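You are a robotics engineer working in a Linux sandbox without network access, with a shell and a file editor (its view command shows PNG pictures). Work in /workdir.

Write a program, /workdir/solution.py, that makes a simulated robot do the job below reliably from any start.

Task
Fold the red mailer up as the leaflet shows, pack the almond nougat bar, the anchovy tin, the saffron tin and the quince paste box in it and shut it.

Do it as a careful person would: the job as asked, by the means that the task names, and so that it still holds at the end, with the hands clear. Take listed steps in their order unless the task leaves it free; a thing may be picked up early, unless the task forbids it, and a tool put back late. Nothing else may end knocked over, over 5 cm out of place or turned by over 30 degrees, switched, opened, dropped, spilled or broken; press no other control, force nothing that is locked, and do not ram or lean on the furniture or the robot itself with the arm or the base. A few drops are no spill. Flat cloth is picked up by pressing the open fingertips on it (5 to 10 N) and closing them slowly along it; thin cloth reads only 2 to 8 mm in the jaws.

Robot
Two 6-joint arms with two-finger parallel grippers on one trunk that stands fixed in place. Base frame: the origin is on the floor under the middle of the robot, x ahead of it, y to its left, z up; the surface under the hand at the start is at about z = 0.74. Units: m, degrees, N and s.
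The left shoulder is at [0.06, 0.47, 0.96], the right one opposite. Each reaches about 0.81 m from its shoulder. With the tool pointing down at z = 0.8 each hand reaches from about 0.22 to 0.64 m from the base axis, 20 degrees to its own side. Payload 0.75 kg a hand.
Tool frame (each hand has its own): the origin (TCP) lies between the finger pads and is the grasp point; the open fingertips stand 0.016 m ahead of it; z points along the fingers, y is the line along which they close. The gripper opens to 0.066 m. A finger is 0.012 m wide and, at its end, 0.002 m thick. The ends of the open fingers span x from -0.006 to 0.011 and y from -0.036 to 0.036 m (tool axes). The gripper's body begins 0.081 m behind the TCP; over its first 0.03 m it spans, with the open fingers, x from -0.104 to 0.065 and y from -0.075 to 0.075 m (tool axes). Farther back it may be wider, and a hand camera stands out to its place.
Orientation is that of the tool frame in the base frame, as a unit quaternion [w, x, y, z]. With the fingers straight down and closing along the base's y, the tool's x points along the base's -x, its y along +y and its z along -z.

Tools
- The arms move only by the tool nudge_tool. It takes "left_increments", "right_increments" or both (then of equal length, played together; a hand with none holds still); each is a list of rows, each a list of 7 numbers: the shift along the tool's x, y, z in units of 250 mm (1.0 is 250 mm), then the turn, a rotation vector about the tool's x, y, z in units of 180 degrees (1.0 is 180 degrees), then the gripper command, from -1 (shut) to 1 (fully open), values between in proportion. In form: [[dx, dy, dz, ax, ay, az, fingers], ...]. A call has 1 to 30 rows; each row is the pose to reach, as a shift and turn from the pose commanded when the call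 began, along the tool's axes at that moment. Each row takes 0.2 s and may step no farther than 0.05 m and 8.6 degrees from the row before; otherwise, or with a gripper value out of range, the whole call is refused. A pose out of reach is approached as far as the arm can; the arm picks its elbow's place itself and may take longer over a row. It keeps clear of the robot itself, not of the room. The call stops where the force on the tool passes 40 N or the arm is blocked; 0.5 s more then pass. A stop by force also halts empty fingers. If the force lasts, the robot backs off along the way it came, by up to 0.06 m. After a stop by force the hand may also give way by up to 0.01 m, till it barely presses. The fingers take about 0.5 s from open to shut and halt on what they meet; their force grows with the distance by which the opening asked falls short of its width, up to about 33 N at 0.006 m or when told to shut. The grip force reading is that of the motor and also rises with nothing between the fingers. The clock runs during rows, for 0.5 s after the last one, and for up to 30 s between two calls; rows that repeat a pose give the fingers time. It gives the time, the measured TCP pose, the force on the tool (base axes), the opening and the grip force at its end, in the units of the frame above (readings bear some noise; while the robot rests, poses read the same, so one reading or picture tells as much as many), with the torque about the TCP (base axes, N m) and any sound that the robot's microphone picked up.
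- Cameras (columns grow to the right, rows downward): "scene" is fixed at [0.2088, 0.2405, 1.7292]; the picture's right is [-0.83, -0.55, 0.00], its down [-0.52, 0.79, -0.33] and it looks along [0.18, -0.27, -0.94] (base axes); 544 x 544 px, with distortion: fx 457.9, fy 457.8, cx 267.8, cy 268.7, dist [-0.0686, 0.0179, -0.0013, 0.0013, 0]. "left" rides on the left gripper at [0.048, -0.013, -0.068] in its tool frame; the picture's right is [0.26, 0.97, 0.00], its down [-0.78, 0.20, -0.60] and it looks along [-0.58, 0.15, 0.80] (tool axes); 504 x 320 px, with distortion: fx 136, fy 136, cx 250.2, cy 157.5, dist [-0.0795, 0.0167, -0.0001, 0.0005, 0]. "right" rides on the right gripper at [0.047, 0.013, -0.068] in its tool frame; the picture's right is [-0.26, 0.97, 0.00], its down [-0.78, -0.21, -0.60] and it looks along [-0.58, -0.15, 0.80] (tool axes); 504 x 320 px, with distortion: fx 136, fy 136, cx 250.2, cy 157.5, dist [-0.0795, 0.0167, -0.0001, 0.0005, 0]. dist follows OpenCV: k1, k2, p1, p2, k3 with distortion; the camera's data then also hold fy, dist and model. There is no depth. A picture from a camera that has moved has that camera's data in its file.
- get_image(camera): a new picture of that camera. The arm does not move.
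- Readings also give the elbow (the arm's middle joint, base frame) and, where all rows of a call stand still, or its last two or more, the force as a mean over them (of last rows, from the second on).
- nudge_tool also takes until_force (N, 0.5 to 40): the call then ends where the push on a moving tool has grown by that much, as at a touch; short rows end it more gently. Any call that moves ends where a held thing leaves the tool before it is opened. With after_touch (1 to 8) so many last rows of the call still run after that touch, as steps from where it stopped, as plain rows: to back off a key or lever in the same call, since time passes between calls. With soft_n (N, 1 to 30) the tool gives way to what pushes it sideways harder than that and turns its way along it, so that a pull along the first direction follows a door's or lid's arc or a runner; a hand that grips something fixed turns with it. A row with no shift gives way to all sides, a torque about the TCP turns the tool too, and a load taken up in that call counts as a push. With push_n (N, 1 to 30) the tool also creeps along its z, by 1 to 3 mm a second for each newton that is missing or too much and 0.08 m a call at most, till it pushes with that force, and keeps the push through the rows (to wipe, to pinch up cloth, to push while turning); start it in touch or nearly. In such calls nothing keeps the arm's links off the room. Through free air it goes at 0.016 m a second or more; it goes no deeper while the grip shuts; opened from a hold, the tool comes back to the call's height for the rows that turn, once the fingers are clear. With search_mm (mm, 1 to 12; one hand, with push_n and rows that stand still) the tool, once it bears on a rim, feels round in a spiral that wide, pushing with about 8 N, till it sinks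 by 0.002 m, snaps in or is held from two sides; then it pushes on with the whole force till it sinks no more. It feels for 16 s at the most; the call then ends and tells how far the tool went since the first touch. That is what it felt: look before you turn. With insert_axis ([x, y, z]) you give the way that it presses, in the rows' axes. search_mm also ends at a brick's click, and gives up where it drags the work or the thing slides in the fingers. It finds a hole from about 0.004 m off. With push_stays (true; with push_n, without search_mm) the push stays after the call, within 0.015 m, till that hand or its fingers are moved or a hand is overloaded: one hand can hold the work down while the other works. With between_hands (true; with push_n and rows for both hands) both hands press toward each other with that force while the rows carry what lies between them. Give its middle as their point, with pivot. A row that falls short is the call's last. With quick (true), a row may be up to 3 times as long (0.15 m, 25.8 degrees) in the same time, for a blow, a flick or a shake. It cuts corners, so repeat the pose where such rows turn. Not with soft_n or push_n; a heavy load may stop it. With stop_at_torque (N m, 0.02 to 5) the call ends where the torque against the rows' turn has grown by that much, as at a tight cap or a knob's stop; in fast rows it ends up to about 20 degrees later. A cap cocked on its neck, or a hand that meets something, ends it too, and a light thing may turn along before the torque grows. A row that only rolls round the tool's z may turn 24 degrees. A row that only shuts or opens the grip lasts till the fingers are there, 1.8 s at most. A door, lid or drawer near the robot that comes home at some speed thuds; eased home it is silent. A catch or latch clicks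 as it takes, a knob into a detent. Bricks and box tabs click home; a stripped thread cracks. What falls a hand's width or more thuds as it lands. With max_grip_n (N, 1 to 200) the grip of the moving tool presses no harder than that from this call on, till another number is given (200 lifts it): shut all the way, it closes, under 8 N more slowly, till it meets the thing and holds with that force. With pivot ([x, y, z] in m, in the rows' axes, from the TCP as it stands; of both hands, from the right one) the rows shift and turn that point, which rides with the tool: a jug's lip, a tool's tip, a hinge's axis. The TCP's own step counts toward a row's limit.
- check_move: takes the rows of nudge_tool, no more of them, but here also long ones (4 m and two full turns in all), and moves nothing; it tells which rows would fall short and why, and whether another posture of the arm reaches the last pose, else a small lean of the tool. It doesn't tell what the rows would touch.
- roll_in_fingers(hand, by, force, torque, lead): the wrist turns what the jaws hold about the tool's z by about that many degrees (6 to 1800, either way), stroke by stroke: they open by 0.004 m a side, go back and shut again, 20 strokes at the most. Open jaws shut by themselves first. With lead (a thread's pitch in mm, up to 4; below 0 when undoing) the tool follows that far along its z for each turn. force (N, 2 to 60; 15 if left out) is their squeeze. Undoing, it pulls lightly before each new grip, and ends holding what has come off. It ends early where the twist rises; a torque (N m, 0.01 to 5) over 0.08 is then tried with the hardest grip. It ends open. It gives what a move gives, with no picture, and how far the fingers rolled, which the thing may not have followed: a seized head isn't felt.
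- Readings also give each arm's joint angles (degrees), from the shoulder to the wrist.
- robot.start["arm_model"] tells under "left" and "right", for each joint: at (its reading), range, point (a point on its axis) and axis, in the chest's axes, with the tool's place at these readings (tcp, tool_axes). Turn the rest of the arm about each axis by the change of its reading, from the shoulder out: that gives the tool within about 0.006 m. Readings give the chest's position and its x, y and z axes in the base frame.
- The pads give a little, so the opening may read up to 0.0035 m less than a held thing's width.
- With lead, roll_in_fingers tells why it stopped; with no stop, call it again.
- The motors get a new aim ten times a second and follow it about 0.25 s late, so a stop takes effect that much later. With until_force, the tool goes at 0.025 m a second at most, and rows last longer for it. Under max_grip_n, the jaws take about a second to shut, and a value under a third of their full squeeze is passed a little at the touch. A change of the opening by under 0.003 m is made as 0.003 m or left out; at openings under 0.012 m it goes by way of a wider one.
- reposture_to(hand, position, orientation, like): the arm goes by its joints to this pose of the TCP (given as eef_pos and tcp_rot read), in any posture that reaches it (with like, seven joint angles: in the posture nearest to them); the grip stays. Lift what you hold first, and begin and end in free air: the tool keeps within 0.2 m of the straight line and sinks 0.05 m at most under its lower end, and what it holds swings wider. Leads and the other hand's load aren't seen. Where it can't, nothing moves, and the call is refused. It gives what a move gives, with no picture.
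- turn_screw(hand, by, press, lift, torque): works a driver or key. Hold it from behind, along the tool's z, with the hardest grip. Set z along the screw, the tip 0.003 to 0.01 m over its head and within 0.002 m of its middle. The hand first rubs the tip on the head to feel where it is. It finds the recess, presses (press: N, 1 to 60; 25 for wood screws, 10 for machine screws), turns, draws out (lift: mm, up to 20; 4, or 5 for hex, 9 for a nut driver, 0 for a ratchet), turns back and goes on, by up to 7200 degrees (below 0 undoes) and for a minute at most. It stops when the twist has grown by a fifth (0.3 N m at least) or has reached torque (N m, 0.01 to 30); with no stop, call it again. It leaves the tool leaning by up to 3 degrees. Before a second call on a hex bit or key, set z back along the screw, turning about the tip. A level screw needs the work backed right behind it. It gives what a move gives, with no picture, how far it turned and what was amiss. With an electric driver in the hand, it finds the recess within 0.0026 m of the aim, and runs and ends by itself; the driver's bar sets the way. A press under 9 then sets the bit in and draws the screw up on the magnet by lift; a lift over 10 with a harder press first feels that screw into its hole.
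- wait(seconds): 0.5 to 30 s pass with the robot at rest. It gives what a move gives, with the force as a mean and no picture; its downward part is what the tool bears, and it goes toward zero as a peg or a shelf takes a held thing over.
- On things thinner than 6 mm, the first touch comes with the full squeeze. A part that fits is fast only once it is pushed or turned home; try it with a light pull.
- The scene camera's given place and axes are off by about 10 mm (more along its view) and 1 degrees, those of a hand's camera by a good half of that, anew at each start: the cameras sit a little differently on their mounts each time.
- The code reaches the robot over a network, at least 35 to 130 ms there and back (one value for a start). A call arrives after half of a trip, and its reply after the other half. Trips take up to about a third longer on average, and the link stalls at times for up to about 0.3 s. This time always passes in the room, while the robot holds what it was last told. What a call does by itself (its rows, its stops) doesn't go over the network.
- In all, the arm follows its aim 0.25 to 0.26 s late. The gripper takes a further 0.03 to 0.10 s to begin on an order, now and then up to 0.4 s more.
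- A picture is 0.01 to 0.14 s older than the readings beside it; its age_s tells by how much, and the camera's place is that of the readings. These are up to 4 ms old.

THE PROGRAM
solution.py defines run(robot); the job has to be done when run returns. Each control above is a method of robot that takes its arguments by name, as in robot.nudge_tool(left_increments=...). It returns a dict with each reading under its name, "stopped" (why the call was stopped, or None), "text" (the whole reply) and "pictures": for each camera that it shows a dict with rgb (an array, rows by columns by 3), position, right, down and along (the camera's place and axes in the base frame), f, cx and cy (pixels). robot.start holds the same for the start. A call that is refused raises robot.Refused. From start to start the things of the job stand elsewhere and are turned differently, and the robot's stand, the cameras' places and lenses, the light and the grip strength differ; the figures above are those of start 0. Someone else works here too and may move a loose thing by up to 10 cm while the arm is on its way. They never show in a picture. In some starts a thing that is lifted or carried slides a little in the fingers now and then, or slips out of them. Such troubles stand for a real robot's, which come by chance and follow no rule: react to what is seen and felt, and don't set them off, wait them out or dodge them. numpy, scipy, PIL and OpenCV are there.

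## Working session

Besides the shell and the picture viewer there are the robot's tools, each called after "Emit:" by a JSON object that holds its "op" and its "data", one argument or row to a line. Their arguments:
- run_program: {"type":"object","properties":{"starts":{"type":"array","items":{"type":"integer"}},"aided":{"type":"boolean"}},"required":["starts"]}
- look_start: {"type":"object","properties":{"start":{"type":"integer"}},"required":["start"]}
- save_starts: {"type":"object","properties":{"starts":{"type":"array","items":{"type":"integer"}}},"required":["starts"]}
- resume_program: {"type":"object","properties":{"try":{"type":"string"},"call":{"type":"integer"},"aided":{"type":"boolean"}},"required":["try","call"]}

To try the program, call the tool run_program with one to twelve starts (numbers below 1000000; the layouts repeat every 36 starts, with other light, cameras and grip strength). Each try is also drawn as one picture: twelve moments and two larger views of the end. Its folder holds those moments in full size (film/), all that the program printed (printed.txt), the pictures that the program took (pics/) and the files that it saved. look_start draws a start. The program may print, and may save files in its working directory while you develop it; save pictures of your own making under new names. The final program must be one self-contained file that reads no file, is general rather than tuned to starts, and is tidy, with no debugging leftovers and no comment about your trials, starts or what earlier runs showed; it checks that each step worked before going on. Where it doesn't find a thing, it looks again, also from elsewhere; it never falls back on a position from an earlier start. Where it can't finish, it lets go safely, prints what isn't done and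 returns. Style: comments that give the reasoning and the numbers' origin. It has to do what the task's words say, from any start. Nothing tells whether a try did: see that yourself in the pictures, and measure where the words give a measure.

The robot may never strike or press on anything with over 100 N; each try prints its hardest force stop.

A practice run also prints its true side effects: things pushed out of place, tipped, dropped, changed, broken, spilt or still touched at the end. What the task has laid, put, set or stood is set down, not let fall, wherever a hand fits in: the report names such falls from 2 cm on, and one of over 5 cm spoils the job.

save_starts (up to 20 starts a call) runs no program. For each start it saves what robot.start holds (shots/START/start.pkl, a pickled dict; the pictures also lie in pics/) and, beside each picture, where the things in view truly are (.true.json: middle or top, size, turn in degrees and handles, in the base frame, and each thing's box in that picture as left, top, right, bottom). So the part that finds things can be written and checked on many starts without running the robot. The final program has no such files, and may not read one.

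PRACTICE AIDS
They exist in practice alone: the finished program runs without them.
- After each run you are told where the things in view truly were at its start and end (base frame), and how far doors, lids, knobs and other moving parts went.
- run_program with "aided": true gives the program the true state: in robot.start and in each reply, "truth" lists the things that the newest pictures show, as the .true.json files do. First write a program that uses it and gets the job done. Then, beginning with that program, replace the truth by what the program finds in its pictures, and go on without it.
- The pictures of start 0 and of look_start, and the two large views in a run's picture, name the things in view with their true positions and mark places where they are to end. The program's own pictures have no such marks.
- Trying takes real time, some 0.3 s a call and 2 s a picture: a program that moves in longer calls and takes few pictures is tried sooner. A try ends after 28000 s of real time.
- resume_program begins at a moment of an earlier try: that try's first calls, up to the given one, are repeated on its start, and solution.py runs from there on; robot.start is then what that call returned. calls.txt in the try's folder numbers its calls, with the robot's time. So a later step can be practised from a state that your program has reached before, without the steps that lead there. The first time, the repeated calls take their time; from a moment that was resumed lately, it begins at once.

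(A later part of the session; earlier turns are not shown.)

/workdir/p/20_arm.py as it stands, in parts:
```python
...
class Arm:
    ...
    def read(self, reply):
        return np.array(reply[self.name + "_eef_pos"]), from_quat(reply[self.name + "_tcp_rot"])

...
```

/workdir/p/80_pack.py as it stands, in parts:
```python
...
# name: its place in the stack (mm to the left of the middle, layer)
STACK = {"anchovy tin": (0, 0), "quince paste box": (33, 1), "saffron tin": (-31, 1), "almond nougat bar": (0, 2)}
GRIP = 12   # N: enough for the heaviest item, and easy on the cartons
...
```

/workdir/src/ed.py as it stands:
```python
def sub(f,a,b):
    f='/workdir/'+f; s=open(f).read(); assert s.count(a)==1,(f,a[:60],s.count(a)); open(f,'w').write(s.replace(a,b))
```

```bash
cd /workdir && cat p/90_job.py; cat dry.py; cat dryall.sh; cat exp/all.py; cat mk.py
```

```text
# ---------------------------------------------------------------- the job

class Job(Packer):
    """Chooses the places and the order of the moves."""

    def __init__(self, robot):
        super().__init__(robot)
        self.creased = set()    # the wings and ears that were seen to stand square
        self.nearest = None     # the mailer's place for the lid's moves, once chosen

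    def clear_of_tray(self, least, room):
        """The y, `least` or more, that leaves this much room to the tray."""
        return max(least, self.things["tray"].outline()[0][..., 1].max() + 0.012 + room)

    def working_place(self, side):
        """Where the mailer lies with that side toward the left hand: just far enough out for the wrist's
        range, because the hand comes near the leaflet at the far ear."""
        if side == "left":
            return vec(0.405, self.clear_of_tray(0.17, 0.235), -3)
        return vec(0.405, self.clear_of_tray(0.10, 0.14), -181)

    def lid_place(self):
        """As near to the right arm as the tray allows; the open lid has to stay clear of a hand over the items."""
        if self.nearest is None:
            items = [thing for name, thing in self.things.items() if name != "tray"]
            for y in np.arange(0.055, 0.2, 0.005):
                mailer = Mailer(0.35, y, -5)
                if (all(self.things["tray"].distance(mailer.point(x, -100, 0)) > 0.014 for x in range(-60, 61, 20)) and
                        all(np.linalg.norm(item.foot - mailer.point(x, -87, 0)) > 0.1 for x in range(60, 151, 30) for item in items)):
                    break
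            self.nearest = mailer.place
        return self.nearest

    def packing_place(self):
        """There, if the right hand reaches the floor from there. Otherwise, with room for an item between it and the tray."""
        near = self.lid_place()
        return near if near[1] < 0.105 else vec(0.365, self.clear_of_tray(0.24, 0.265), -5)

    def bring_to(self, place, slack=(0.013, 0.03, 6)):
        """Drag the mailer to a place, unless it is near enough."""
        for _ in range(3):
            now = self.mailer.place
            if (np.abs(place - now) < slack).all():
                return
            # It is turned round where its flat flap clears the tray and the left wrist can follow.
            pivot = vec(0.41, self.clear_of_tray(0.17, 0.235) if len(self.locked) < 2 else self.clear_of_tray(0.15, 0.14))
            turn = place[2] - now[2]
            if abs(turn) < 60:
                self.drag(place)
            elif now[0] > 0.445 or now[1] < 0.06:
                self.drag(vec(*pivot, now[2]))
            else:
                self.drag(vec(*pivot, now[2] + np.sign(turn) * 10), vec(*pivot, place[2]), place)

    def raise_wall(self, wall):
        y, ear = self.working_place("left")[1], f"left {wall} ear"
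        # The front ear is only within the wrist's range with the mailer far out and turned to the right.
        places = {"back": vec(0.42, y, -17), "front": vec(0.398, y, -7)}
        x, now, yaw = self.mailer.place
        if wall == "front" and self.mailer.folds[wall] < 60:
            self.bring_to(places["back"], (0.016, 0.04, 5.5))
        elif not (0.275 < min(x, x + 0.185 * sind(yaw)) and x < 0.43 and now < 0.34 and abs(yaw) < 20):
            self.bring_to(vec(x.clip(0.3, 0.38), min(max(now, y), 0.3), 2), (0.016, 0.03, 5))
        self.hold_down()
        if self.mailer.folds[wall] < 10 and self.mailer.folds[ear] < 13:
            self.lift_ear(wall)
        if self.mailer.folds[wall] >= 10 or self.mailer.folds[ear] >= 13:
            self.fold_wall(wall, places[wall])

    def fold_in(self, panel):
        side = panel.split()[0]
        self.bring_to(self.lid_place(), (0.011, 0.012, 5)) if panel == "left wing" else self.bring_to(self.working_place(side))
        self.hold_down()
        self.crease(panel)
        # A wing that stands at 84 degrees or less lands on the rim.
        if self.mailer.folds[panel] > max(83, 90 - 2 * self.tries):
            self.creased.add(panel)

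    def lock_side(self, side):
        angles = lambda: vec(*(self.mailer.folds[name] for name in self.flap(side, 0, 0, 0)))
        lifted = lambda: angles() @ (2, 1, 1) >= 7      # about the height of the flap's edge in mm
        curled = lambda: angles() @ (0, 1, 1) >= 36
        self.bring_to(self.working_place(side), (0.03, 0.04, 10))
        self.hold_down()
        if not lifted():
            self.lift_flap(side)
        if lifted() and not curled():
            self.raise_flap(side)
        if curled():
            self.roll_flap(side)

    def fold_tuck_flap(self):
        self.bring_to(self.lid_place(), (0.016, 0.03, 8))
        self.hold_down()
        self.open_lid()

    def pack_in(self, name):
        self.bring_to(self.packing_place(), (0.016, 0.016, 8))
        self.pack(name)

    def close_up(self):
        self.bring_to(self.lid_place(), (0.02, 0.03, 8))
        self.shut_lid()

    def steps(self):
        """The steps in their order: what each is, whether it is done, and the move that does it."""
        folds, full = self.mailer.folds, len(self.packed) == len(STACK)
        for wall in WALLS:
            yield f"raising the {wall} wall", folds[wall] > 75, lambda: self.raise_wall(wall)
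        for side in SIDES:
            for ear in (f"{side} {wall} ear" for wall in WALLS):
                # Once the flap stands, it covers the ears and pushes them the rest of the way.
                yield f"folding the {ear} in", folds[ear] > 78 or folds[side + " outer"] > 30, lambda: self.fold_in(ear)
            yield f"locking the {side} side", side in self.locked, lambda: self.lock_side(side)
        for wing in ("right wing", "left wing"):
            yield f"folding the {wing} in", wing in self.creased, lambda: self.fold_in(wing)
        yield "folding the tuck flap in", full or folds["lid"] < -38 and folds["tuck"] > 65, self.fold_tuck_flap
        for name in STACK:
            yield f"packing the {name}", name in self.packed, lambda: self.pack_in(name)
        yield "shutting the lid", folds["lid"] > 85, self.close_up

    def withdraw(self, arm):
        """Let go; draw the hand back along its fingers, up, and out to its side past the lid."""
        p, R = self.where(arm)
        arm.aim, arm.way = arm.joints(self.reply), np.zeros(6)
        if p[2] > TABLE + 0.24 or not self.mailer:
            return
        # Among the items there is little room to open; a springy flap needs a lot, or it would be carried along.
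        fingers = jaws(max(self.reply[arm.name + "_grip_width"] + 0.006, 0.02))
        wide = fingers if self.mailer.folds["tuck"] > 30 else 1
        for back in (0.06, 0.03, 0):
            away = p - R[:, 2] * back + Z * 0.02
            high = vec(*away[:2], max(away[2], TABLE + 0.14))
            if all(arm.reach(point, R, arm.aim) is not None for point in (away, high)):
                break
        self.go(arm, [(p + Z * 0.002, R, fingers)] * 3, max_grip_n=200)
        self.go(arm, [((2 * p + away) / 3, R, (fingers + wide) / 2), (away, R, wide), (high, R, None)], step=0.012)
        out = self.mailer.axes @ Y * np.sign(cosd(self.mailer.place[2])) * SIDES[arm.name]
        aside = high + out * max(0, 0.18 - (high - self.mailer.point(0, 0, 0)) @ out)
        if arm.reach(aside, R, arm.aim) is not None:
            self.go(arm, [(aside, R, None)], step=0.025, hold=0)

    def clear_hands(self):
        """Set down what is held, and take both hands away from the work."""
        press_again = lambda: self.go(self.right, [(None, None, None)])    # a stop has ended the right hand's push
        for move in (lambda: self.carrying and self.put_back(), lambda: self.holding is None or press_again(),
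                     lambda: self.withdraw(self.left), lambda: self.withdraw(self.right), lambda: self.park(self.right)):
            self.attempt("clearing the hands", move)
        self.carrying = self.holding = None

    def attempt(self, what, move):
        try:
            move()
            return True
        except (Failed, self.robot.Refused) as why:
            print(f"{what}: {why}")
            return False

    def recover(self):
        """After a failed move: free both hands and take stock of the mailer."""
        self.clear_hands()
        self.survey({name: 8 for name in self.mailer.folds}, 0.015)

    def work(self):
        """Do the first undone step, over and over. Returns what is left undone."""
        tried = []
        while step := next((step for step in self.steps() if not step[1]), None):
            what, _, move = step
            tried.append(what)
            self.tries = tried.count(what)
            if self.tries > 7:
                break
            if not (self.attempt(what, move) or any(self.attempt("finding the mailer", self.recover) for _ in range(3))):
                break
            self.note_locked()
        return [what for what, done, _ in self.steps() if not done]

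    def finish(self):
        self.clear_hands()
        self.attempt("clearing the hands", lambda: self.park(self.left))


def run(robot):
    job = Job(robot)
    try:
        job.settle_in()
        job.look_over_table("tray")
        undone = job.work()
    except (Failed, robot.Refused) as why:
        undone = [f"everything, because {why}"]
    job.finish()
    print("Not done: " + "; ".join(undone) if undone else "The mailer is folded, packed and shut.")
#!/usr/bin/env python3
"""dry.py [-g|-w] START...: run the p/*.py program on a kinematic stand-in (catches reach errors and typos); -g prints all clearances, -w only the worrying ones"""
import sys,pickle,json,os,glob,types,numpy as np
S=types.ModuleType('S'); src=''.join(open(f).read() for f in sorted(glob.glob('/workdir/p/*.py'))); open('/tmp/drysol.py','w').write(src); exec(compile(src,'/tmp/drysol.py','exec'),S.__dict__)
W='-w' in sys.argv; G='-g' in sys.argv or W; args=[a for a in sys.argv[1:] if a[0]!='-']
S.pickle=pickle; S.short=lambda n:''.join(w[0] for w in n.split()).upper() if ' ' in n else n
exec(open('/workdir/src/col.py').read(),S.__dict__)
TRAYS=pickle.load(open('/workdir/src/trays.pkl','rb'))
class Fake:
    class Refused(Exception): pass
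    def __init__(s,n):
        s.start=pickle.load(open(f'/workdir/shots/{n}/start.pkl','rb')); s.T=T={}; s.n=n
        for c in('scene','left','right'):
            for t in json.load(open(f'/workdir/shots/{n}/pics/000_{c}.true.json'))['things']: T[t['name']]=t
        s.things={k:S.Thing(k,S.vec(*v[:2],.744 if k!='tray' else .74),v[2],1.) for k,v in TRAYS[n].items()}
        s.r=dict(s.start); s.r['stopped']=None; s.r['text']=''; s.r['heard']='click'; s.A={h:S.Arm(s.start,h) for h in('left','right')}; s.t=0; s.worst={}; s.calls=0; s.pics=0
    def put(s,h,p,R,q=None,f=1):
        a=s.A[h]; q=a.solve(p,R,a.aim if q is None else q); a.aim=q; a.commanded=(p,R); a.fingers=f
        s.r=dict(s.r); s.r[h+'_eef_pos']=list(p); s.r[h+'_tcp_rot']=S.to_quat(R); s.r[h+'_joint angles']=list(np.insert(np.degrees(q),2,0)); s.r['time']=s.t
        if G and p[2]<1.05 and s.b.mailer:
            for w in S.gaps(s.b.mailer,p,R,f,hand=1 if h=='left' else -1,limit=5).split():
                k,v=w.split(':'); s.worst[k]=min(s.worst.get(k,99),int(v))
            if p[2]<.86 and S.minx(p,R,f)<.19: s.worst['minx']=min(s.worst.get('minx',9),S.minx(p,R,f))
            if abs(q[4])<.12: s.worst['J5']=min(s.worst.get('J5',99),round(abs(np.degrees(q[4]))))
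            if q[2]<.47: s.worst['J3']=min(s.worst.get('J3',99),round(np.degrees(q[2])))
            o=s.A['left' if h=='right' else 'right']; P=lambda p,R,f,k:np.vstack(list(S.parts(f,k).values()))[::7]*S.MM@R.T+p
            if np.linalg.norm(o.commanded[0]-p)<.35:
                from scipy.spatial import cKDTree
                d=cKDTree(P(p,R,f,1 if h=='left' else -1)).query(P(*o.commanded,o.fingers,1 if h!='left' else -1))[0].min()*1e3
                if d<25: s.worst['hands']=min(s.worst.get('hands',99),round(d))
    def tell(s,h):
        fr=sys._getframe(); names=[]; trav=False
        while fr: 
            if fr.f_code.co_filename.endswith('drysol.py'):
                trav|=fr.f_code.co_name=='travel'
                if fr.f_code.co_name not in('g','go','play','run','main','travel','swing','turn_wrist_over','take_over','<lambda>','work'): names.append(f'{fr.f_code.co_name}:{fr.f_lineno}')
            fr=fr.f_back
        w={k:v for k,v in s.worst.items() if not(k[0]=='f' and 'table' in k and not trav)}
        if W and not trav: w={k:v for k,v in w.items() if k[:2] not in('f+','f-') and (k in('minx','J5','J3','hands') or v<-1)}
        if W and (sys._getframe(2).f_code.co_name=='play') and any('drag' in x or 'open_lid' in x or 'let_up' in x or 'press' in x for x in names[:2]) and not trav: w={k:v for k,v in w.items() if '/' not in k or 'table' in k}
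        if G and (w or not W): print(' ','T' if trav else ' ',names[:2][::-1],h,np.degrees(s.A[h.strip('*')].aim).round().astype(int).tolist(),' '.join(f'{k}:{v}' for k,v in w.items()))
        s.worst={}
    def nudge_tool(s,**k):
        s.calls+=1
        for h in s.A:
            rows=k.get(h+'_increments')
            if rows:
                p,R=s.A[h].commanded; assert len(rows)<=30
                for r in rows: r=np.array(r); s.put(h,p+R@r[:3]*.25,R@S.rotation(r[3:6]*np.pi),f=r[6])
                n=len(rows); s.r[h+'_grip_width']=max(.002,.033*(r[6]+1)); s.tell(h)
        s.t+=.2*n+.6; return s.r
    def reposture_to(s,hand,position,orientation,like=None):
        s.t+=2; s.calls+=1; s.put(hand,np.array(position),S.from_quat(orientation),np.radians(like)[S.JOINTS],s.A[hand].fingers); s.tell('*'+hand); return s.r
    def get_image(s,camera): s.pics+=1; return dict(pictures={camera:s.start['pictures'][camera]})
    def wait(s,seconds): s.t+=seconds; return s.r
def search(name,views,middle,half,taken=()):
    t=f.things[name]
    return S.Thing(name,t.foot if half>.1 else middle,t.yaw if half>.1 else sys._getframe(1).f_locals.get('thing',sys._getframe(1).f_locals.get('spot')).yaw,1.)
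S.search_plane=search; S.refine=lambda t,v:t; S.Job.check_grip=lambda b,a,t:None
S.Job.view=lambda b,arm=None:setattr(f,'pics',f.pics+1)
def look(b,arms,*a,**k): b.agreement=1; b.expect(); f.pics+=len(arms)
S.Job.look=look
def traced(name):
    g=getattr(S.Job,name)
    def h(b,*a,**k):
        if name in('drag','slide'): f.extra.append(name+str(a[-1].round(2).tolist() if name=='drag' else a[0][:3]))
        if '-g' in sys.argv: print(name,a)
        return g(b,*a,**k)
    setattr(S.Job,name,h)
for k in('drag','slide','crease','fold_wall','raise_flap','roll_flap','pack','open_lid','shut_lid','recover'): traced(k)
_pg=S.Job.plan
def plan(b,t):
    r=_pg(b,t)
    if r and sys._getframe(1).f_code.co_name=='pack': f.extra.append(f"{t.name[:3]}:{r[0].name[0]}{np.degrees(np.arccos(-r[1][1][2,2])):.0f}/{t.yaw-r[2](t.name).yaw:.0f}")
    return r
S.Job.plan=plan
os.chdir('/tmp')
for n in args:
    f=Fake(int(n)); m=f.T['red mailer']; f.extra=[]
    S.Job.settle_in=lambda b:(setattr(f,'b',b),setattr(b,"mailer",S.Mailer(*m["centre"][:2],m["yaw"]+90)),b.park(b.left,b.right))
    print('start',n,m['centre'][:2],m['yaw']+90,end=' '); S.run(f); print('   t',round(f.t),'calls',f.calls,'pics',f.pics,*f.extra)
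cd /workdir; (python3 dry.py $1 $(seq 0 17) > /tmp/d1.txt 2>&1 & python3 dry.py $1 $(seq 18 35) > /tmp/d2.txt 2>&1; wait); cat /tmp/d1.txt /tmp/d2.txt | sed 's/The mailer is folded, packed and shut./OK/; s/drag\[0.42, 0.1[0-9]*, -182.0\]//; s/calls [0-9]* pics [0-9]*//' | paste -sd' ' | sed 's/start /\n/g' | cut -c1-${2:-240}
COUNT={}
def _limited(name):
    f=getattr(Job,name)
    def g(b,*a):
        k=(name,*a); COUNT[k]=COUNT.get(k,0)+1
        if COUNT[k]>(5 if name=='pack_in' else 3) or b.robot.t>1300: say('RESULT limit',k,'t',b.robot.t); raise SystemExit
        return f(b,*a)
    setattr(Job,name,g)
for _n in('raise_wall','fold_in','lock_side','fold_tuck_flap','pack_in','close_up'): _limited(_n)
main=whole
#!/usr/bin/env python3
"""mk.py exp/x.py [RUN CALL]...: dev solution = p/*.py + dev hooks + experiment;  mk.py final: p/*.py only"""
import sys,glob,pickle
src=''.join(open(f).read() for f in sorted(glob.glob('/workdir/p/*.py')))
def key(r,n):
    e=[x for x in pickle.load(open(f'/workdir/runs/{r}/log.pkl','rb')) if x['n']==int(n)][0]
    assert e.get('step') or e['state'],'no state'
    return r,n,{k:list(t['centre']) for k,t in e['T'].items() if 'centre' in t}
if sys.argv[1]!='final':
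    src+='\n'+open('/workdir/src/dev.py').read()+'\nRESUME=%r\n'%([key(r,n) for r,n in zip(sys.argv[2::2],sys.argv[3::2])],)+open('/workdir/src/dev3.py').read()+open(sys.argv[1]).read()
compile(src,'solution.py','exec'); open('/workdir/solution.py','w').write(src); print('built',sys.argv[1:])
```

```bash
cd /workdir; cat src/dev3.py; cat src/dev.py | head -120
```

```text
def dev_state(b):
    st={k:v for k,v in b.__dict__.items() if k not in('robot','reply','left','right','mailer','views','things')}
    st['dev_reply']={k:v for k,v in b.reply.items() if k not in('pictures','truth')}
    return dict(st=st,left=b.left.__dict__,right=b.right.__dict__,mailer=b.mailer.__dict__ if b.mailer else None,things={k:v.__dict__ for k,v in b.things.items()})
def dev_load(b,d):
    b.__dict__.update(d['st']); b.left.__dict__.update(d['left']); b.right.__dict__.update(d['right']); b.things={}
    if d['mailer']: b.mailer=Mailer(0,0,0); b.mailer.__dict__.update(d['mailer'])
    for k,v in d.get('things',{}).items(): b.things[k]=Thing.__new__(Thing); b.things[k].__dict__.update(v)
TN={'front':'front wall','back':'back wall','lid':'lid','tuck':'tuck flap'}
for sd in('left','right'):
    for k,v in(('front ear','front ear'),('back ear','back ear'),('wing','lid wing'),('outer','outer wall'),('rim','wall top'),('inner','inner wall')): TN[f'{sd} {k}']=f'{sd} {v}'
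short=lambda n:''.join(w[0] for w in n.split()).upper() if ' ' in n else n
def truth(b,tag='',since=None):
    spy=b.robot; m=spy.T.get('red mailer'); since=spy.n-3 if since is None else since; out=[]; last=spy.__dict__.setdefault('last',{})
    for k,n in TN.items():
        t=spy.T.get('red mailer '+n); e=b.mailer.folds[k]
        if t and spy.seen['red mailer '+n]>=since and (abs(t['now']-last.get(k,0))>1.5 or abs(e-t['now'])>6):
            out.append(f"{short(k)} {t['now']:.0f}/{e:.0f}"); last[k]=t['now']
    if m:
        d=b.mailer.place-vec(*m['centre'][:2],m['yaw']+90)
        say(f"  #{spy.n} {tag} box {m['centre'][0]:.3f} {m['centre'][1]:.3f} {(m['yaw']+90+270)%360-270:.0f}{' TILT %d'%m['tilt'] if m['tilt'] else ''} err {d[0]*1e3:.0f} {d[1]*1e3:.0f} {(d[2]+90)%180-90:.0f} ag {b.agreement:.2f}",', '.join(out))
def tip(b,arm,pt,tag=''):
    m=b.mailer; p,R=b.where(arm); p2,R2=arm.pose(arm.aim); o=m.point(0,0,0)
    say(f'  #{b.robot.n} {tag} at',(m.axes.T@(p+R@pt-o)/MM).round(1),'aim',(m.axes.T@(p2+R2@pt-o)/MM).round(1),'F',np.round(b.reply[arm.name+'_wrist_force']))
def peek(b,*cams):
    n=b.robot.n
    for c in cams: b.robot.get_image(camera=c)
    truth(b,'peek',n+1)
def ang(b,n): return b.robot.T['red mailer '+TN[n]]['now']
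def _snapping(f):
    def g(b,*a,**k):
        b.robot.snap(); return f(b,*a,**k)
    return g
Mover.go=_snapping(Mover.go); Mover.travel=_snapping(Mover.travel)
SPY=[None]; DEPTH=[0]
def _traced(cls,name,top):
    f=getattr(cls,name)
    def g(b,*a,**k):
        top_=top and DEPTH[0]==0
        if top_: b.robot.snap('step')
        say(f"{'#' if top_ else ' >'}{b.robot.n} {name}",*[x.__name__ if callable(x) else x.round(3).tolist() if isinstance(x,np.ndarray) else x for x in a if isinstance(x,(str,np.ndarray)) or callable(x)],f't={b.robot.t:.0f}' if top_ else '')
        DEPTH[0]+=1
        try: return f(b,*a,**k)
        except Exception as e:
            if DEPTH[0]==1: say('  FAILED',b.robot.n,repr(e)[:150],[f'{x.name}:{x.lineno}' for x in traceback.extract_tb(sys.exc_info()[2]) if x.name!='g'])
            raise
        finally: DEPTH[0]-=1
    g.__name__=name; setattr(cls,name,g)
for _n in('raise_wall','fold_in','lock_side','fold_tuck_flap','pack_in','close_up','recover','settle_in','look_over_table','finish'): _traced(Job,_n,True)
for _n in('drag','lift_ear','fold_wall','lift_flap','raise_flap','roll_flap','slide','put_back'): _traced(Job,_n,False)
def _look(f):
    def g(b,*a,**k):
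        n=b.robot.n
        try: return f(b,*a,**k)
        finally: truth(b,sys._getframe(1).f_code.co_name,n+1)
    return g
Job.look=_look(Job.look)
def _search(f):
    def g(name,*a,**k):
        r=f(name,*a,**k); t=SPY[0].T.get('black treats tray' if name=='tray' else name)
        say(f"  #{SPY[0].n} {name.split()[0]} {r.score:.2f} at {r.foot[0]:.3f} {r.foot[1]:.3f} {r.yaw:.0f}",'err',*((r.foot[:2]-t['centre'][:2])*1e3).round().astype(int) if t else '',f"{(r.yaw-t['yaw']-90*(name=='tray')+90)%180-90:.0f} z {t['foot_top_z']} tilt {t['tilt']}" if t else '')
        return r
    return g
search_plane=_search(search_plane)
def _errs(f):
    def g(b,seen):
        r=f(b,seen); b.dev_misfit=(len(seen),round(float(r.mean()),2),round(float(r.max()),2)); return r
    return g
Job.fit_errors=_errs(Job.fit_errors)
def whole(b):
    try:
        if not RESUME:
            b.settle_in(); say('  calibrated',getattr(b,'dev_misfit',None)); truth(b); b.look_over_table('tray')
        undone=b.work()
    except (Failed,b.robot.Refused) as why: undone=[f'everything, because {why}']
    b.finish(); print('Not done:',undone[:1]) if undone else print('done'); say('RESULT',undone[:1],'t',b.robot.t)
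def run(robot):
    global RESUME
    RESUME=min(RESUME,key=lambda r:sum(np.abs(np.subtract(r[2].get(t['name'],0),t['centre'])).sum() for t in robot.start.get('truth',[]) if 'centre' in t)) if RESUME and robot.start.get('time',9)>1 else []
    spy=SPY[0]=Spy(robot); t0=time.time(); b=Job.__new__(Job) if RESUME else Job(spy); spy.owner=b; Job.dev_state=dev_state
    if RESUME:
        b.robot,b.reply,b.left,b.right=spy,spy.start,Arm.__new__(Arm),Arm.__new__(Arm)
        L=pickle.load(open(f'/workdir/runs/{RESUME[0]}/log.pkl','rb')); e=[x for x in L if x['n']==int(RESUME[1])][0]
        dev_load(b,pickle.loads(e.get('step') or e['state'])); spy.n=e['n']; spy.T={**e['T'],**spy.T}; spy.seen={k:0 for k in spy.T}; spy.log[0]['n']=spy.n
        if 'left_eef_pos' not in b.reply: b.reply=b.dev_reply
    try: main(b)
    except SystemExit: pass
    except Exception: print("FAIL",[(f.name,f.lineno) for f in traceback.extract_tb(sys.exc_info()[2]) if f.name!="g"][1:],repr(sys.exc_info()[1])[:200])
    finally:
        spy.snap(); pickle.dump(spy.log,open('log.pkl','wb')); say('real',round(time.time()-t0),'cpu',round(time.process_time()))
import pickle, time, os, sys, traceback
np.set_printoptions(precision=4, suppress=True, linewidth=160)
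DEVOUT=[None]
def say(*a):
    if DEVOUT[0] is None: DEVOUT[0]=open('dev.txt','w')
    print(*a,file=DEVOUT[0],flush=True)
class Spy:
    """logs every call; keeps the newest truth"""
    def __init__(s,robot):
        s.r=robot; s.start=robot.start; s.Refused=robot.Refused; s.log=[]; s.T={}; s.n=0; s.owner=None; s.seen={}; s.f=open('pics.bin','wb'); s.t=0
        s.note(robot.start,'start',{})
    def note(s,r,kind,kw):
        for t in r.get('truth') or []: s.T[t['name']]=t; s.seen[t['name']]=s.n
        s.t=r.get('time',s.t); at=None
        if r.get('pictures') and kind in('start','get_image'):
            at=s.f.tell(); pickle.dump({c:{**p,'rgb':cv2.imencode('.png',p['rgb'])[1]} for c,p in r['pictures'].items()},s.f); s.f.flush()
        s.log.append(dict(n=s.n,kind=kind,kw={k:v for k,v in kw.items() if 'incr' not in k},r={k:v for k,v in r.items() if k not in('pictures','truth')},T=dict(s.T),at=at,state=None))
    def snap(s,key='state'):
        if s.owner is not None:
            try: s.log[-1][key]=pickle.dumps(s.owner.dev_state())
            except Exception as e: say('snap',e)
    def __getattr__(s,k):
        f=getattr(s.r,k)
        def g(**kw):
            (k=='get_image') and s.snap(); r=f(**kw); s.n+=1; s.note(r,k,kw)
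            if r.get('stopped'): say('  STOP',s.n,r['stopped'][:90])
            elif 'out of reach' in r.get('text',''): say('  REACH',s.n,[(a,b) for a,b in r.items() if 'reach' in a])
            odd={a:b for a,b in r.items() if not a.startswith(('left','right','chest')) and a not in('stopped','text','time','truth','pictures') and a not in s.start and not a.startswith('stop')}
            if odd and k!='get_image': say('  NOTE',s.n,str(odd)[:120])
            return r
        return g
```

View /workdir/start0/pics/000_scene.png

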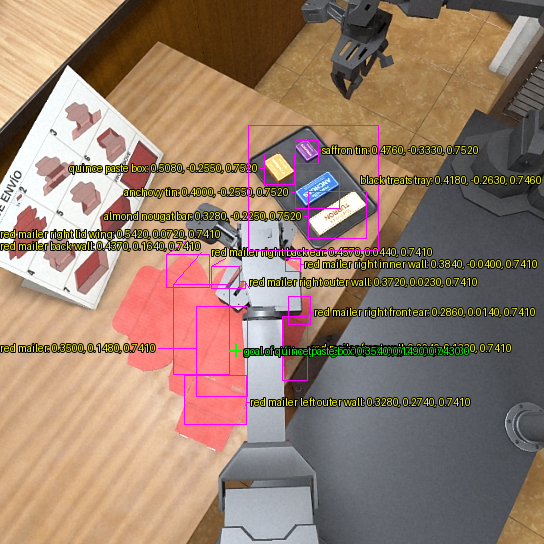

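```bash
cd /workdir && export OMP_NUM_THREADS=1 && python3 - <<'E'
exec(open('/workdir/src/ed.py').read())
sub('p/80_pack.py','''STACK = {"anchovy tin": (0, 0), "quince paste box": (33, 1), "saffron tin": (-31, 1), "almond nougat bar": (0, 2)}''','''STACK = {"almond nougat bar": (0, 0), "anchovy tin": (0, 1), "saffron tin": (-31, 2), "quince paste box": (33, 2)}''')
E
(time bash dryall.sh "" 260) > /tmp/dry_listed.txt 2>&1 &
sleep 570; cat /tmp/d1.txt /tmp/d2.txt | sed 's/The mailer is folded, packed and shut./OK/' | cut -c1-260
```

```text
start 0 [0.35, 0.148] 10.0 OK
   t 786 calls 314 pics 78 drag[0.4, 0.1, -181.0] drag[0.35, 0.06, -5.0] alm:r4/-18 anc:r4/-18 saf:r0/72 qui:r12/72
start 1 [0.35, 0.197] -10.0 OK
   t 788 calls 313 pics 78 drag[0.4, 0.1, -181.0] drag[0.35, 0.06, -5.0] alm:r4/-12 anc:r4/-12 saf:r0/78 qui:r12/-102
start 2 [0.304, 0.177] -8.0 OK
   t 784 calls 314 pics 78 drag[0.4, 0.1, -181.0] drag[0.35, 0.06, -5.0] alm:r4/-38 anc:r4/-38 saf:r0/52 qui:r12/52
start 3 [0.293, 0.052] 10.0 OK
   t 793 calls 314 pics 78 drag[0.4, 0.1, -181.0] drag[0.35, 0.06, -5.0] alm:r4/76 anc:r4/76 saf:r0/-14 qui:r12/-14
start 4 [0.296, 0.181] 8.0 OK
   t 785 calls 312 pics 78 drag[0.4, 0.1, -181.0] drag[0.35, 0.08, -5.0] alm:r12/46 anc:r12/46 saf:r4/-44 qui:r20/-44
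start 5 [0.344, 0.061] 10.0 OK
   t 793 calls 314 pics 78 drag[0.4, 0.1, -181.0] drag[0.35, 0.06, -5.0] alm:r4/-10 anc:r4/-10 saf:r0/80 qui:r12/80
start 6 [0.29, 0.251] 10.0 OK
   t 907 calls 369 pics 90 drag[0.4, 0.18, -181.0] drag[0.35, 0.15, -5.0] drag[0.36, 0.31, -5.0] alm:l0/-62 anc:r20/-62 anc:l0/0 saf:r20/28 saf:l0/0 qui:r20/28 qui:l0/0 drag[0.35, 0.15, -5.0]
start 7 [0.253, 0.152] -1.0 OK
   t 825 calls 332 pics 83 drag[0.3, 0.17, 2.0] drag[0.4, 0.1, -181.0] drag[0.35, 0.06, -5.0] slidealm alm:r4/6 anc:r4/6 saf:r0/-84 qui:r12/-84
start 8 [0.314, 0.217] -2.0 OK
   t 787 calls 312 pics 78 drag[0.4, 0.1, -181.0] drag[0.35, 0.06, -5.0] alm:r9/-143 anc:r4/37 saf:r0/-53 qui:r12/-53
start 9 [0.349, 0.161] -12.0 OK
   t 788 calls 313 pics 78 drag[0.4, 0.1, -181.0] drag[0.35, 0.06, -5.0] alm:r4/7 anc:r4/7 saf:r0/-83 qui:r12/-83
start 10 [0.341, 0.226] 5.0 OK
   t 803 calls 320 pics 80 drag[0.4, 0.16, -181.0] drag[0.35, 0.09, -5.0] slidealm alm:r12/35 anc:r12/35 saf:r4/-55 qui:r24/-55
start 11 [0.299, 0.164] 7.0 OK
   t 787 calls 314 pics 78 drag[0.4, 0.1, -181.0] drag[0.35, 0.06, -5.0] alm:r4/32 anc:r4/32 saf:r0/-58 qui:r12/-58
start 12 [0.252, 0.15] 2.0 OK
   t 809 calls 323 pics 81 drag[0.3, 0.17, 2.0] drag[0.4, 0.1, -181.0] drag[0.35, 0.06, -5.0] alm:r4/-27 anc:r4/-27 saf:r0/-117 qui:r12/63
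start 13 [0.406, 0.235] 8.0 OK
   t 789 calls 311 pics 78 drag[0.4, 0.12, -181.0] drag[0.35, 0.09, -5.0] alm:r16/70 anc:r16/70 saf:r8/-20 qui:r24/-20
start 14 [0.292, 0.162] -12.0 OK
   t 805 calls 323 pics 81 drag[0.3, 0.17, 2.0] drag[0.4, 0.1, -181.0] drag[0.35, 0.06, -5.0] alm:r4/-75 anc:r4/-75 saf:r0/15 qui:r12/15
start 15 [0.398, 0.219] -5.0 OK
   t 806 calls 321 pics 80 drag[0.4, 0.1, -181.0] drag[0.35, 0.06, -5.0] slidealm alm:r4/35 anc:r4/35 saf:r0/-55 qui:r12/-55
start 16 [0.344, 0.172] 15.0 OK
   t 791 calls 315 pics 78 drag[0.4, 0.1, -181.0] drag[0.35, 0.06, -5.0] alm:r4/82 anc:r4/82 saf:r0/-8 qui:r12/-8
start 17 [0.345, 0.259] -1.0 OK
   t 789 calls 313 pics 78 drag[0.4, 0.1, -181.0] drag[0.35, 0.06, -5.0] alm:r4/1 anc:r4/1 saf:r0/-89 qui:r12/-89
start 18 [0.303, 0.322] 2.0 OK
   t 921 calls 377 pics 92 drag[0.4, 0.2, -181.0] drag[0.35, 0.16, -5.0] drag[0.36, 0.33, -5.0] slidealm alm:r24/49 alm:l0/0 anc:l28/49 saf:r28/-41 saf:l0/0 qui:r28/-41 qui:l0/0 drag[0.35, 0.16, -5.0]
start 19 [0.347, 0.118] -4.0 OK
   t 789 calls 314 pics 78 drag[0.4, 0.1, -181.0] drag[0.35, 0.06, -5.0] alm:r4/30 anc:r4/30 saf:r0/-60 qui:r12/-60
start 20 [0.342, 0.151] 15.0 OK
   t 791 calls 315 pics 78 drag[0.4, 0.1, -181.0] drag[0.35, 0.06, -5.0] alm:r4/-83 anc:r4/-83 saf:r0/7 qui:r12/7
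start 21 [0.29, 0.141] -13.0 OK
   t 805 calls 322 pics 81 drag[0.3, 0.17, 2.0] drag[0.4, 0.1, -181.0] drag[0.35, 0.06, -5.0] alm:r4/-67 anc:r4/-67 saf:r0/23 qui:r12/23
start 22 [0.302, 0.229] -7.0 OK
   t 788 calls 311 pics 78 drag[0.4, 0.12, -181.0] drag[0.35, 0.09, -5.0] alm:r12/5 anc:r12/5 saf:r4/-85 qui:r24/-85
start 23 [0.304, 0.226] -1.0 OK
   t 788 calls 313 pics 78 drag[0.4, 0.1, -181.0] drag[0.35, 0.06, -5.0] alm:r4/6 anc:r4/6 saf:r0/-84 qui:r12/-84
start 24 [0.247, 0.242] 10.0 OK
   t 808 calls 322 pics 81 drag[0.3, 0.24, 2.0] drag[0.4, 0.1, -181.0] drag[0.35, 0.06, -5.0] alm:r4/-3 anc:r4/-3 saf:r0/87 qui:r12/87
start 25 [0.262, 0.141] 4.0 OK
   t 825 calls 332 pics 83 drag[0.3, 0.17, 2.0] drag[0.4, 0.1, -181.0] drag[0.35, 0.06, -5.0] alm:r4/85 anc:r4/85 saf:r0/-5 slidequi qui:r16/-5
start 26 [0.303, 0.205] -3.0 OK
   t 786 calls 313 pics 78 drag[0.4, 0.1, -181.0] drag[0.35, 0.06, -5.0] alm:r4/10 anc:r4/10 saf:r0/-80 qui:r12/-80
start 27 [0.251, 0.144] 12.0 OK
   t 827 calls 332 pics 83 drag[0.3, 0.17, 2.0] drag[0.4, 0.1, -181.0] drag[0.35, 0.06, -5.0] alm:r4/83 anc:r4/83 slidesaf saf:r8/-7 qui:r12/-7
start 28 [0.361, 0.202] -3.0 OK
   t 787 calls 313 pics 78 drag[0.4, 0.1, -181.0] drag[0.35, 0.06, -5.0] alm:r4/23 anc:r4/23 saf:r0/-67 qui:r12/-67
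start 29 [0.297, 0.303] -12.0 OK
   t 901 calls 366 pics 91 drag[0.3, 0.3, 2.0] drag[0.4, 0.18, -181.0] drag[0.35, 0.14, -5.0] drag[0.36, 0.3, -5.0] alm:r20/-72 alm:l0/0 anc:r20/-72 anc:l0/0 saf:l12/18 qui:l4/18 drag[0.35, 0.14, -5.0]
start 30 [0.359, 0.191] 6.0 OK
   t 803 calls 321 pics 80 drag[0.4, 0.12, -181.0] drag[0.35, 0.06, -5.0] slidealm alm:r4/58 anc:r4/58 saf:r0/-32 qui:r12/-32
start 31 [0.41, 0.284] 1.0 OK
   t 911 calls 371 pics 90 drag[0.4, 0.16, -181.0] drag[0.35, 0.14, -5.0] drag[0.36, 0.29, -5.0] alm:r16/-21 alm:l0/0 anc:r16/-21 anc:l0/0 saf:l16/69 qui:r16/69 qui:l0/0 drag[0.35, 0.14, -5.0]
start 32 [0.405, 0.19] 9.0 OK
   t 790 calls 314 pics 78 drag[0.4, 0.1, -181.0] drag[0.35, 0.06, -5.0] alm:r4/70 anc:r4/70 saf:r0/-20 qui:r12/-20
start 33 [0.3, 0.201] 1.0 OK
   t 785 calls 311 pics 78 drag[0.4, 0.11, -181.0] drag[0.35, 0.08, -5.0] alm:r12/-73 anc:r12/-73 saf:r4/17 qui:r20/17
start 34 [0.302, 0.18] 9.0 OK
   t 784 calls 313 pics 78 drag[0.4, 0.1, -181.0] drag[0.35, 0.06, -5.0] alm:r8/29 anc:r8/29 saf:r0/-61 qui:r16/-61
start 35 [0.391, 0.304] 1.0 OK
   t 790 calls 312 pics 78 drag[0.4, 0.1, -181.0] drag[0.35, 0.08, -5.0] alm:r12/-12 anc:r12/-12 saf:r4/78 qui:r20/78
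```

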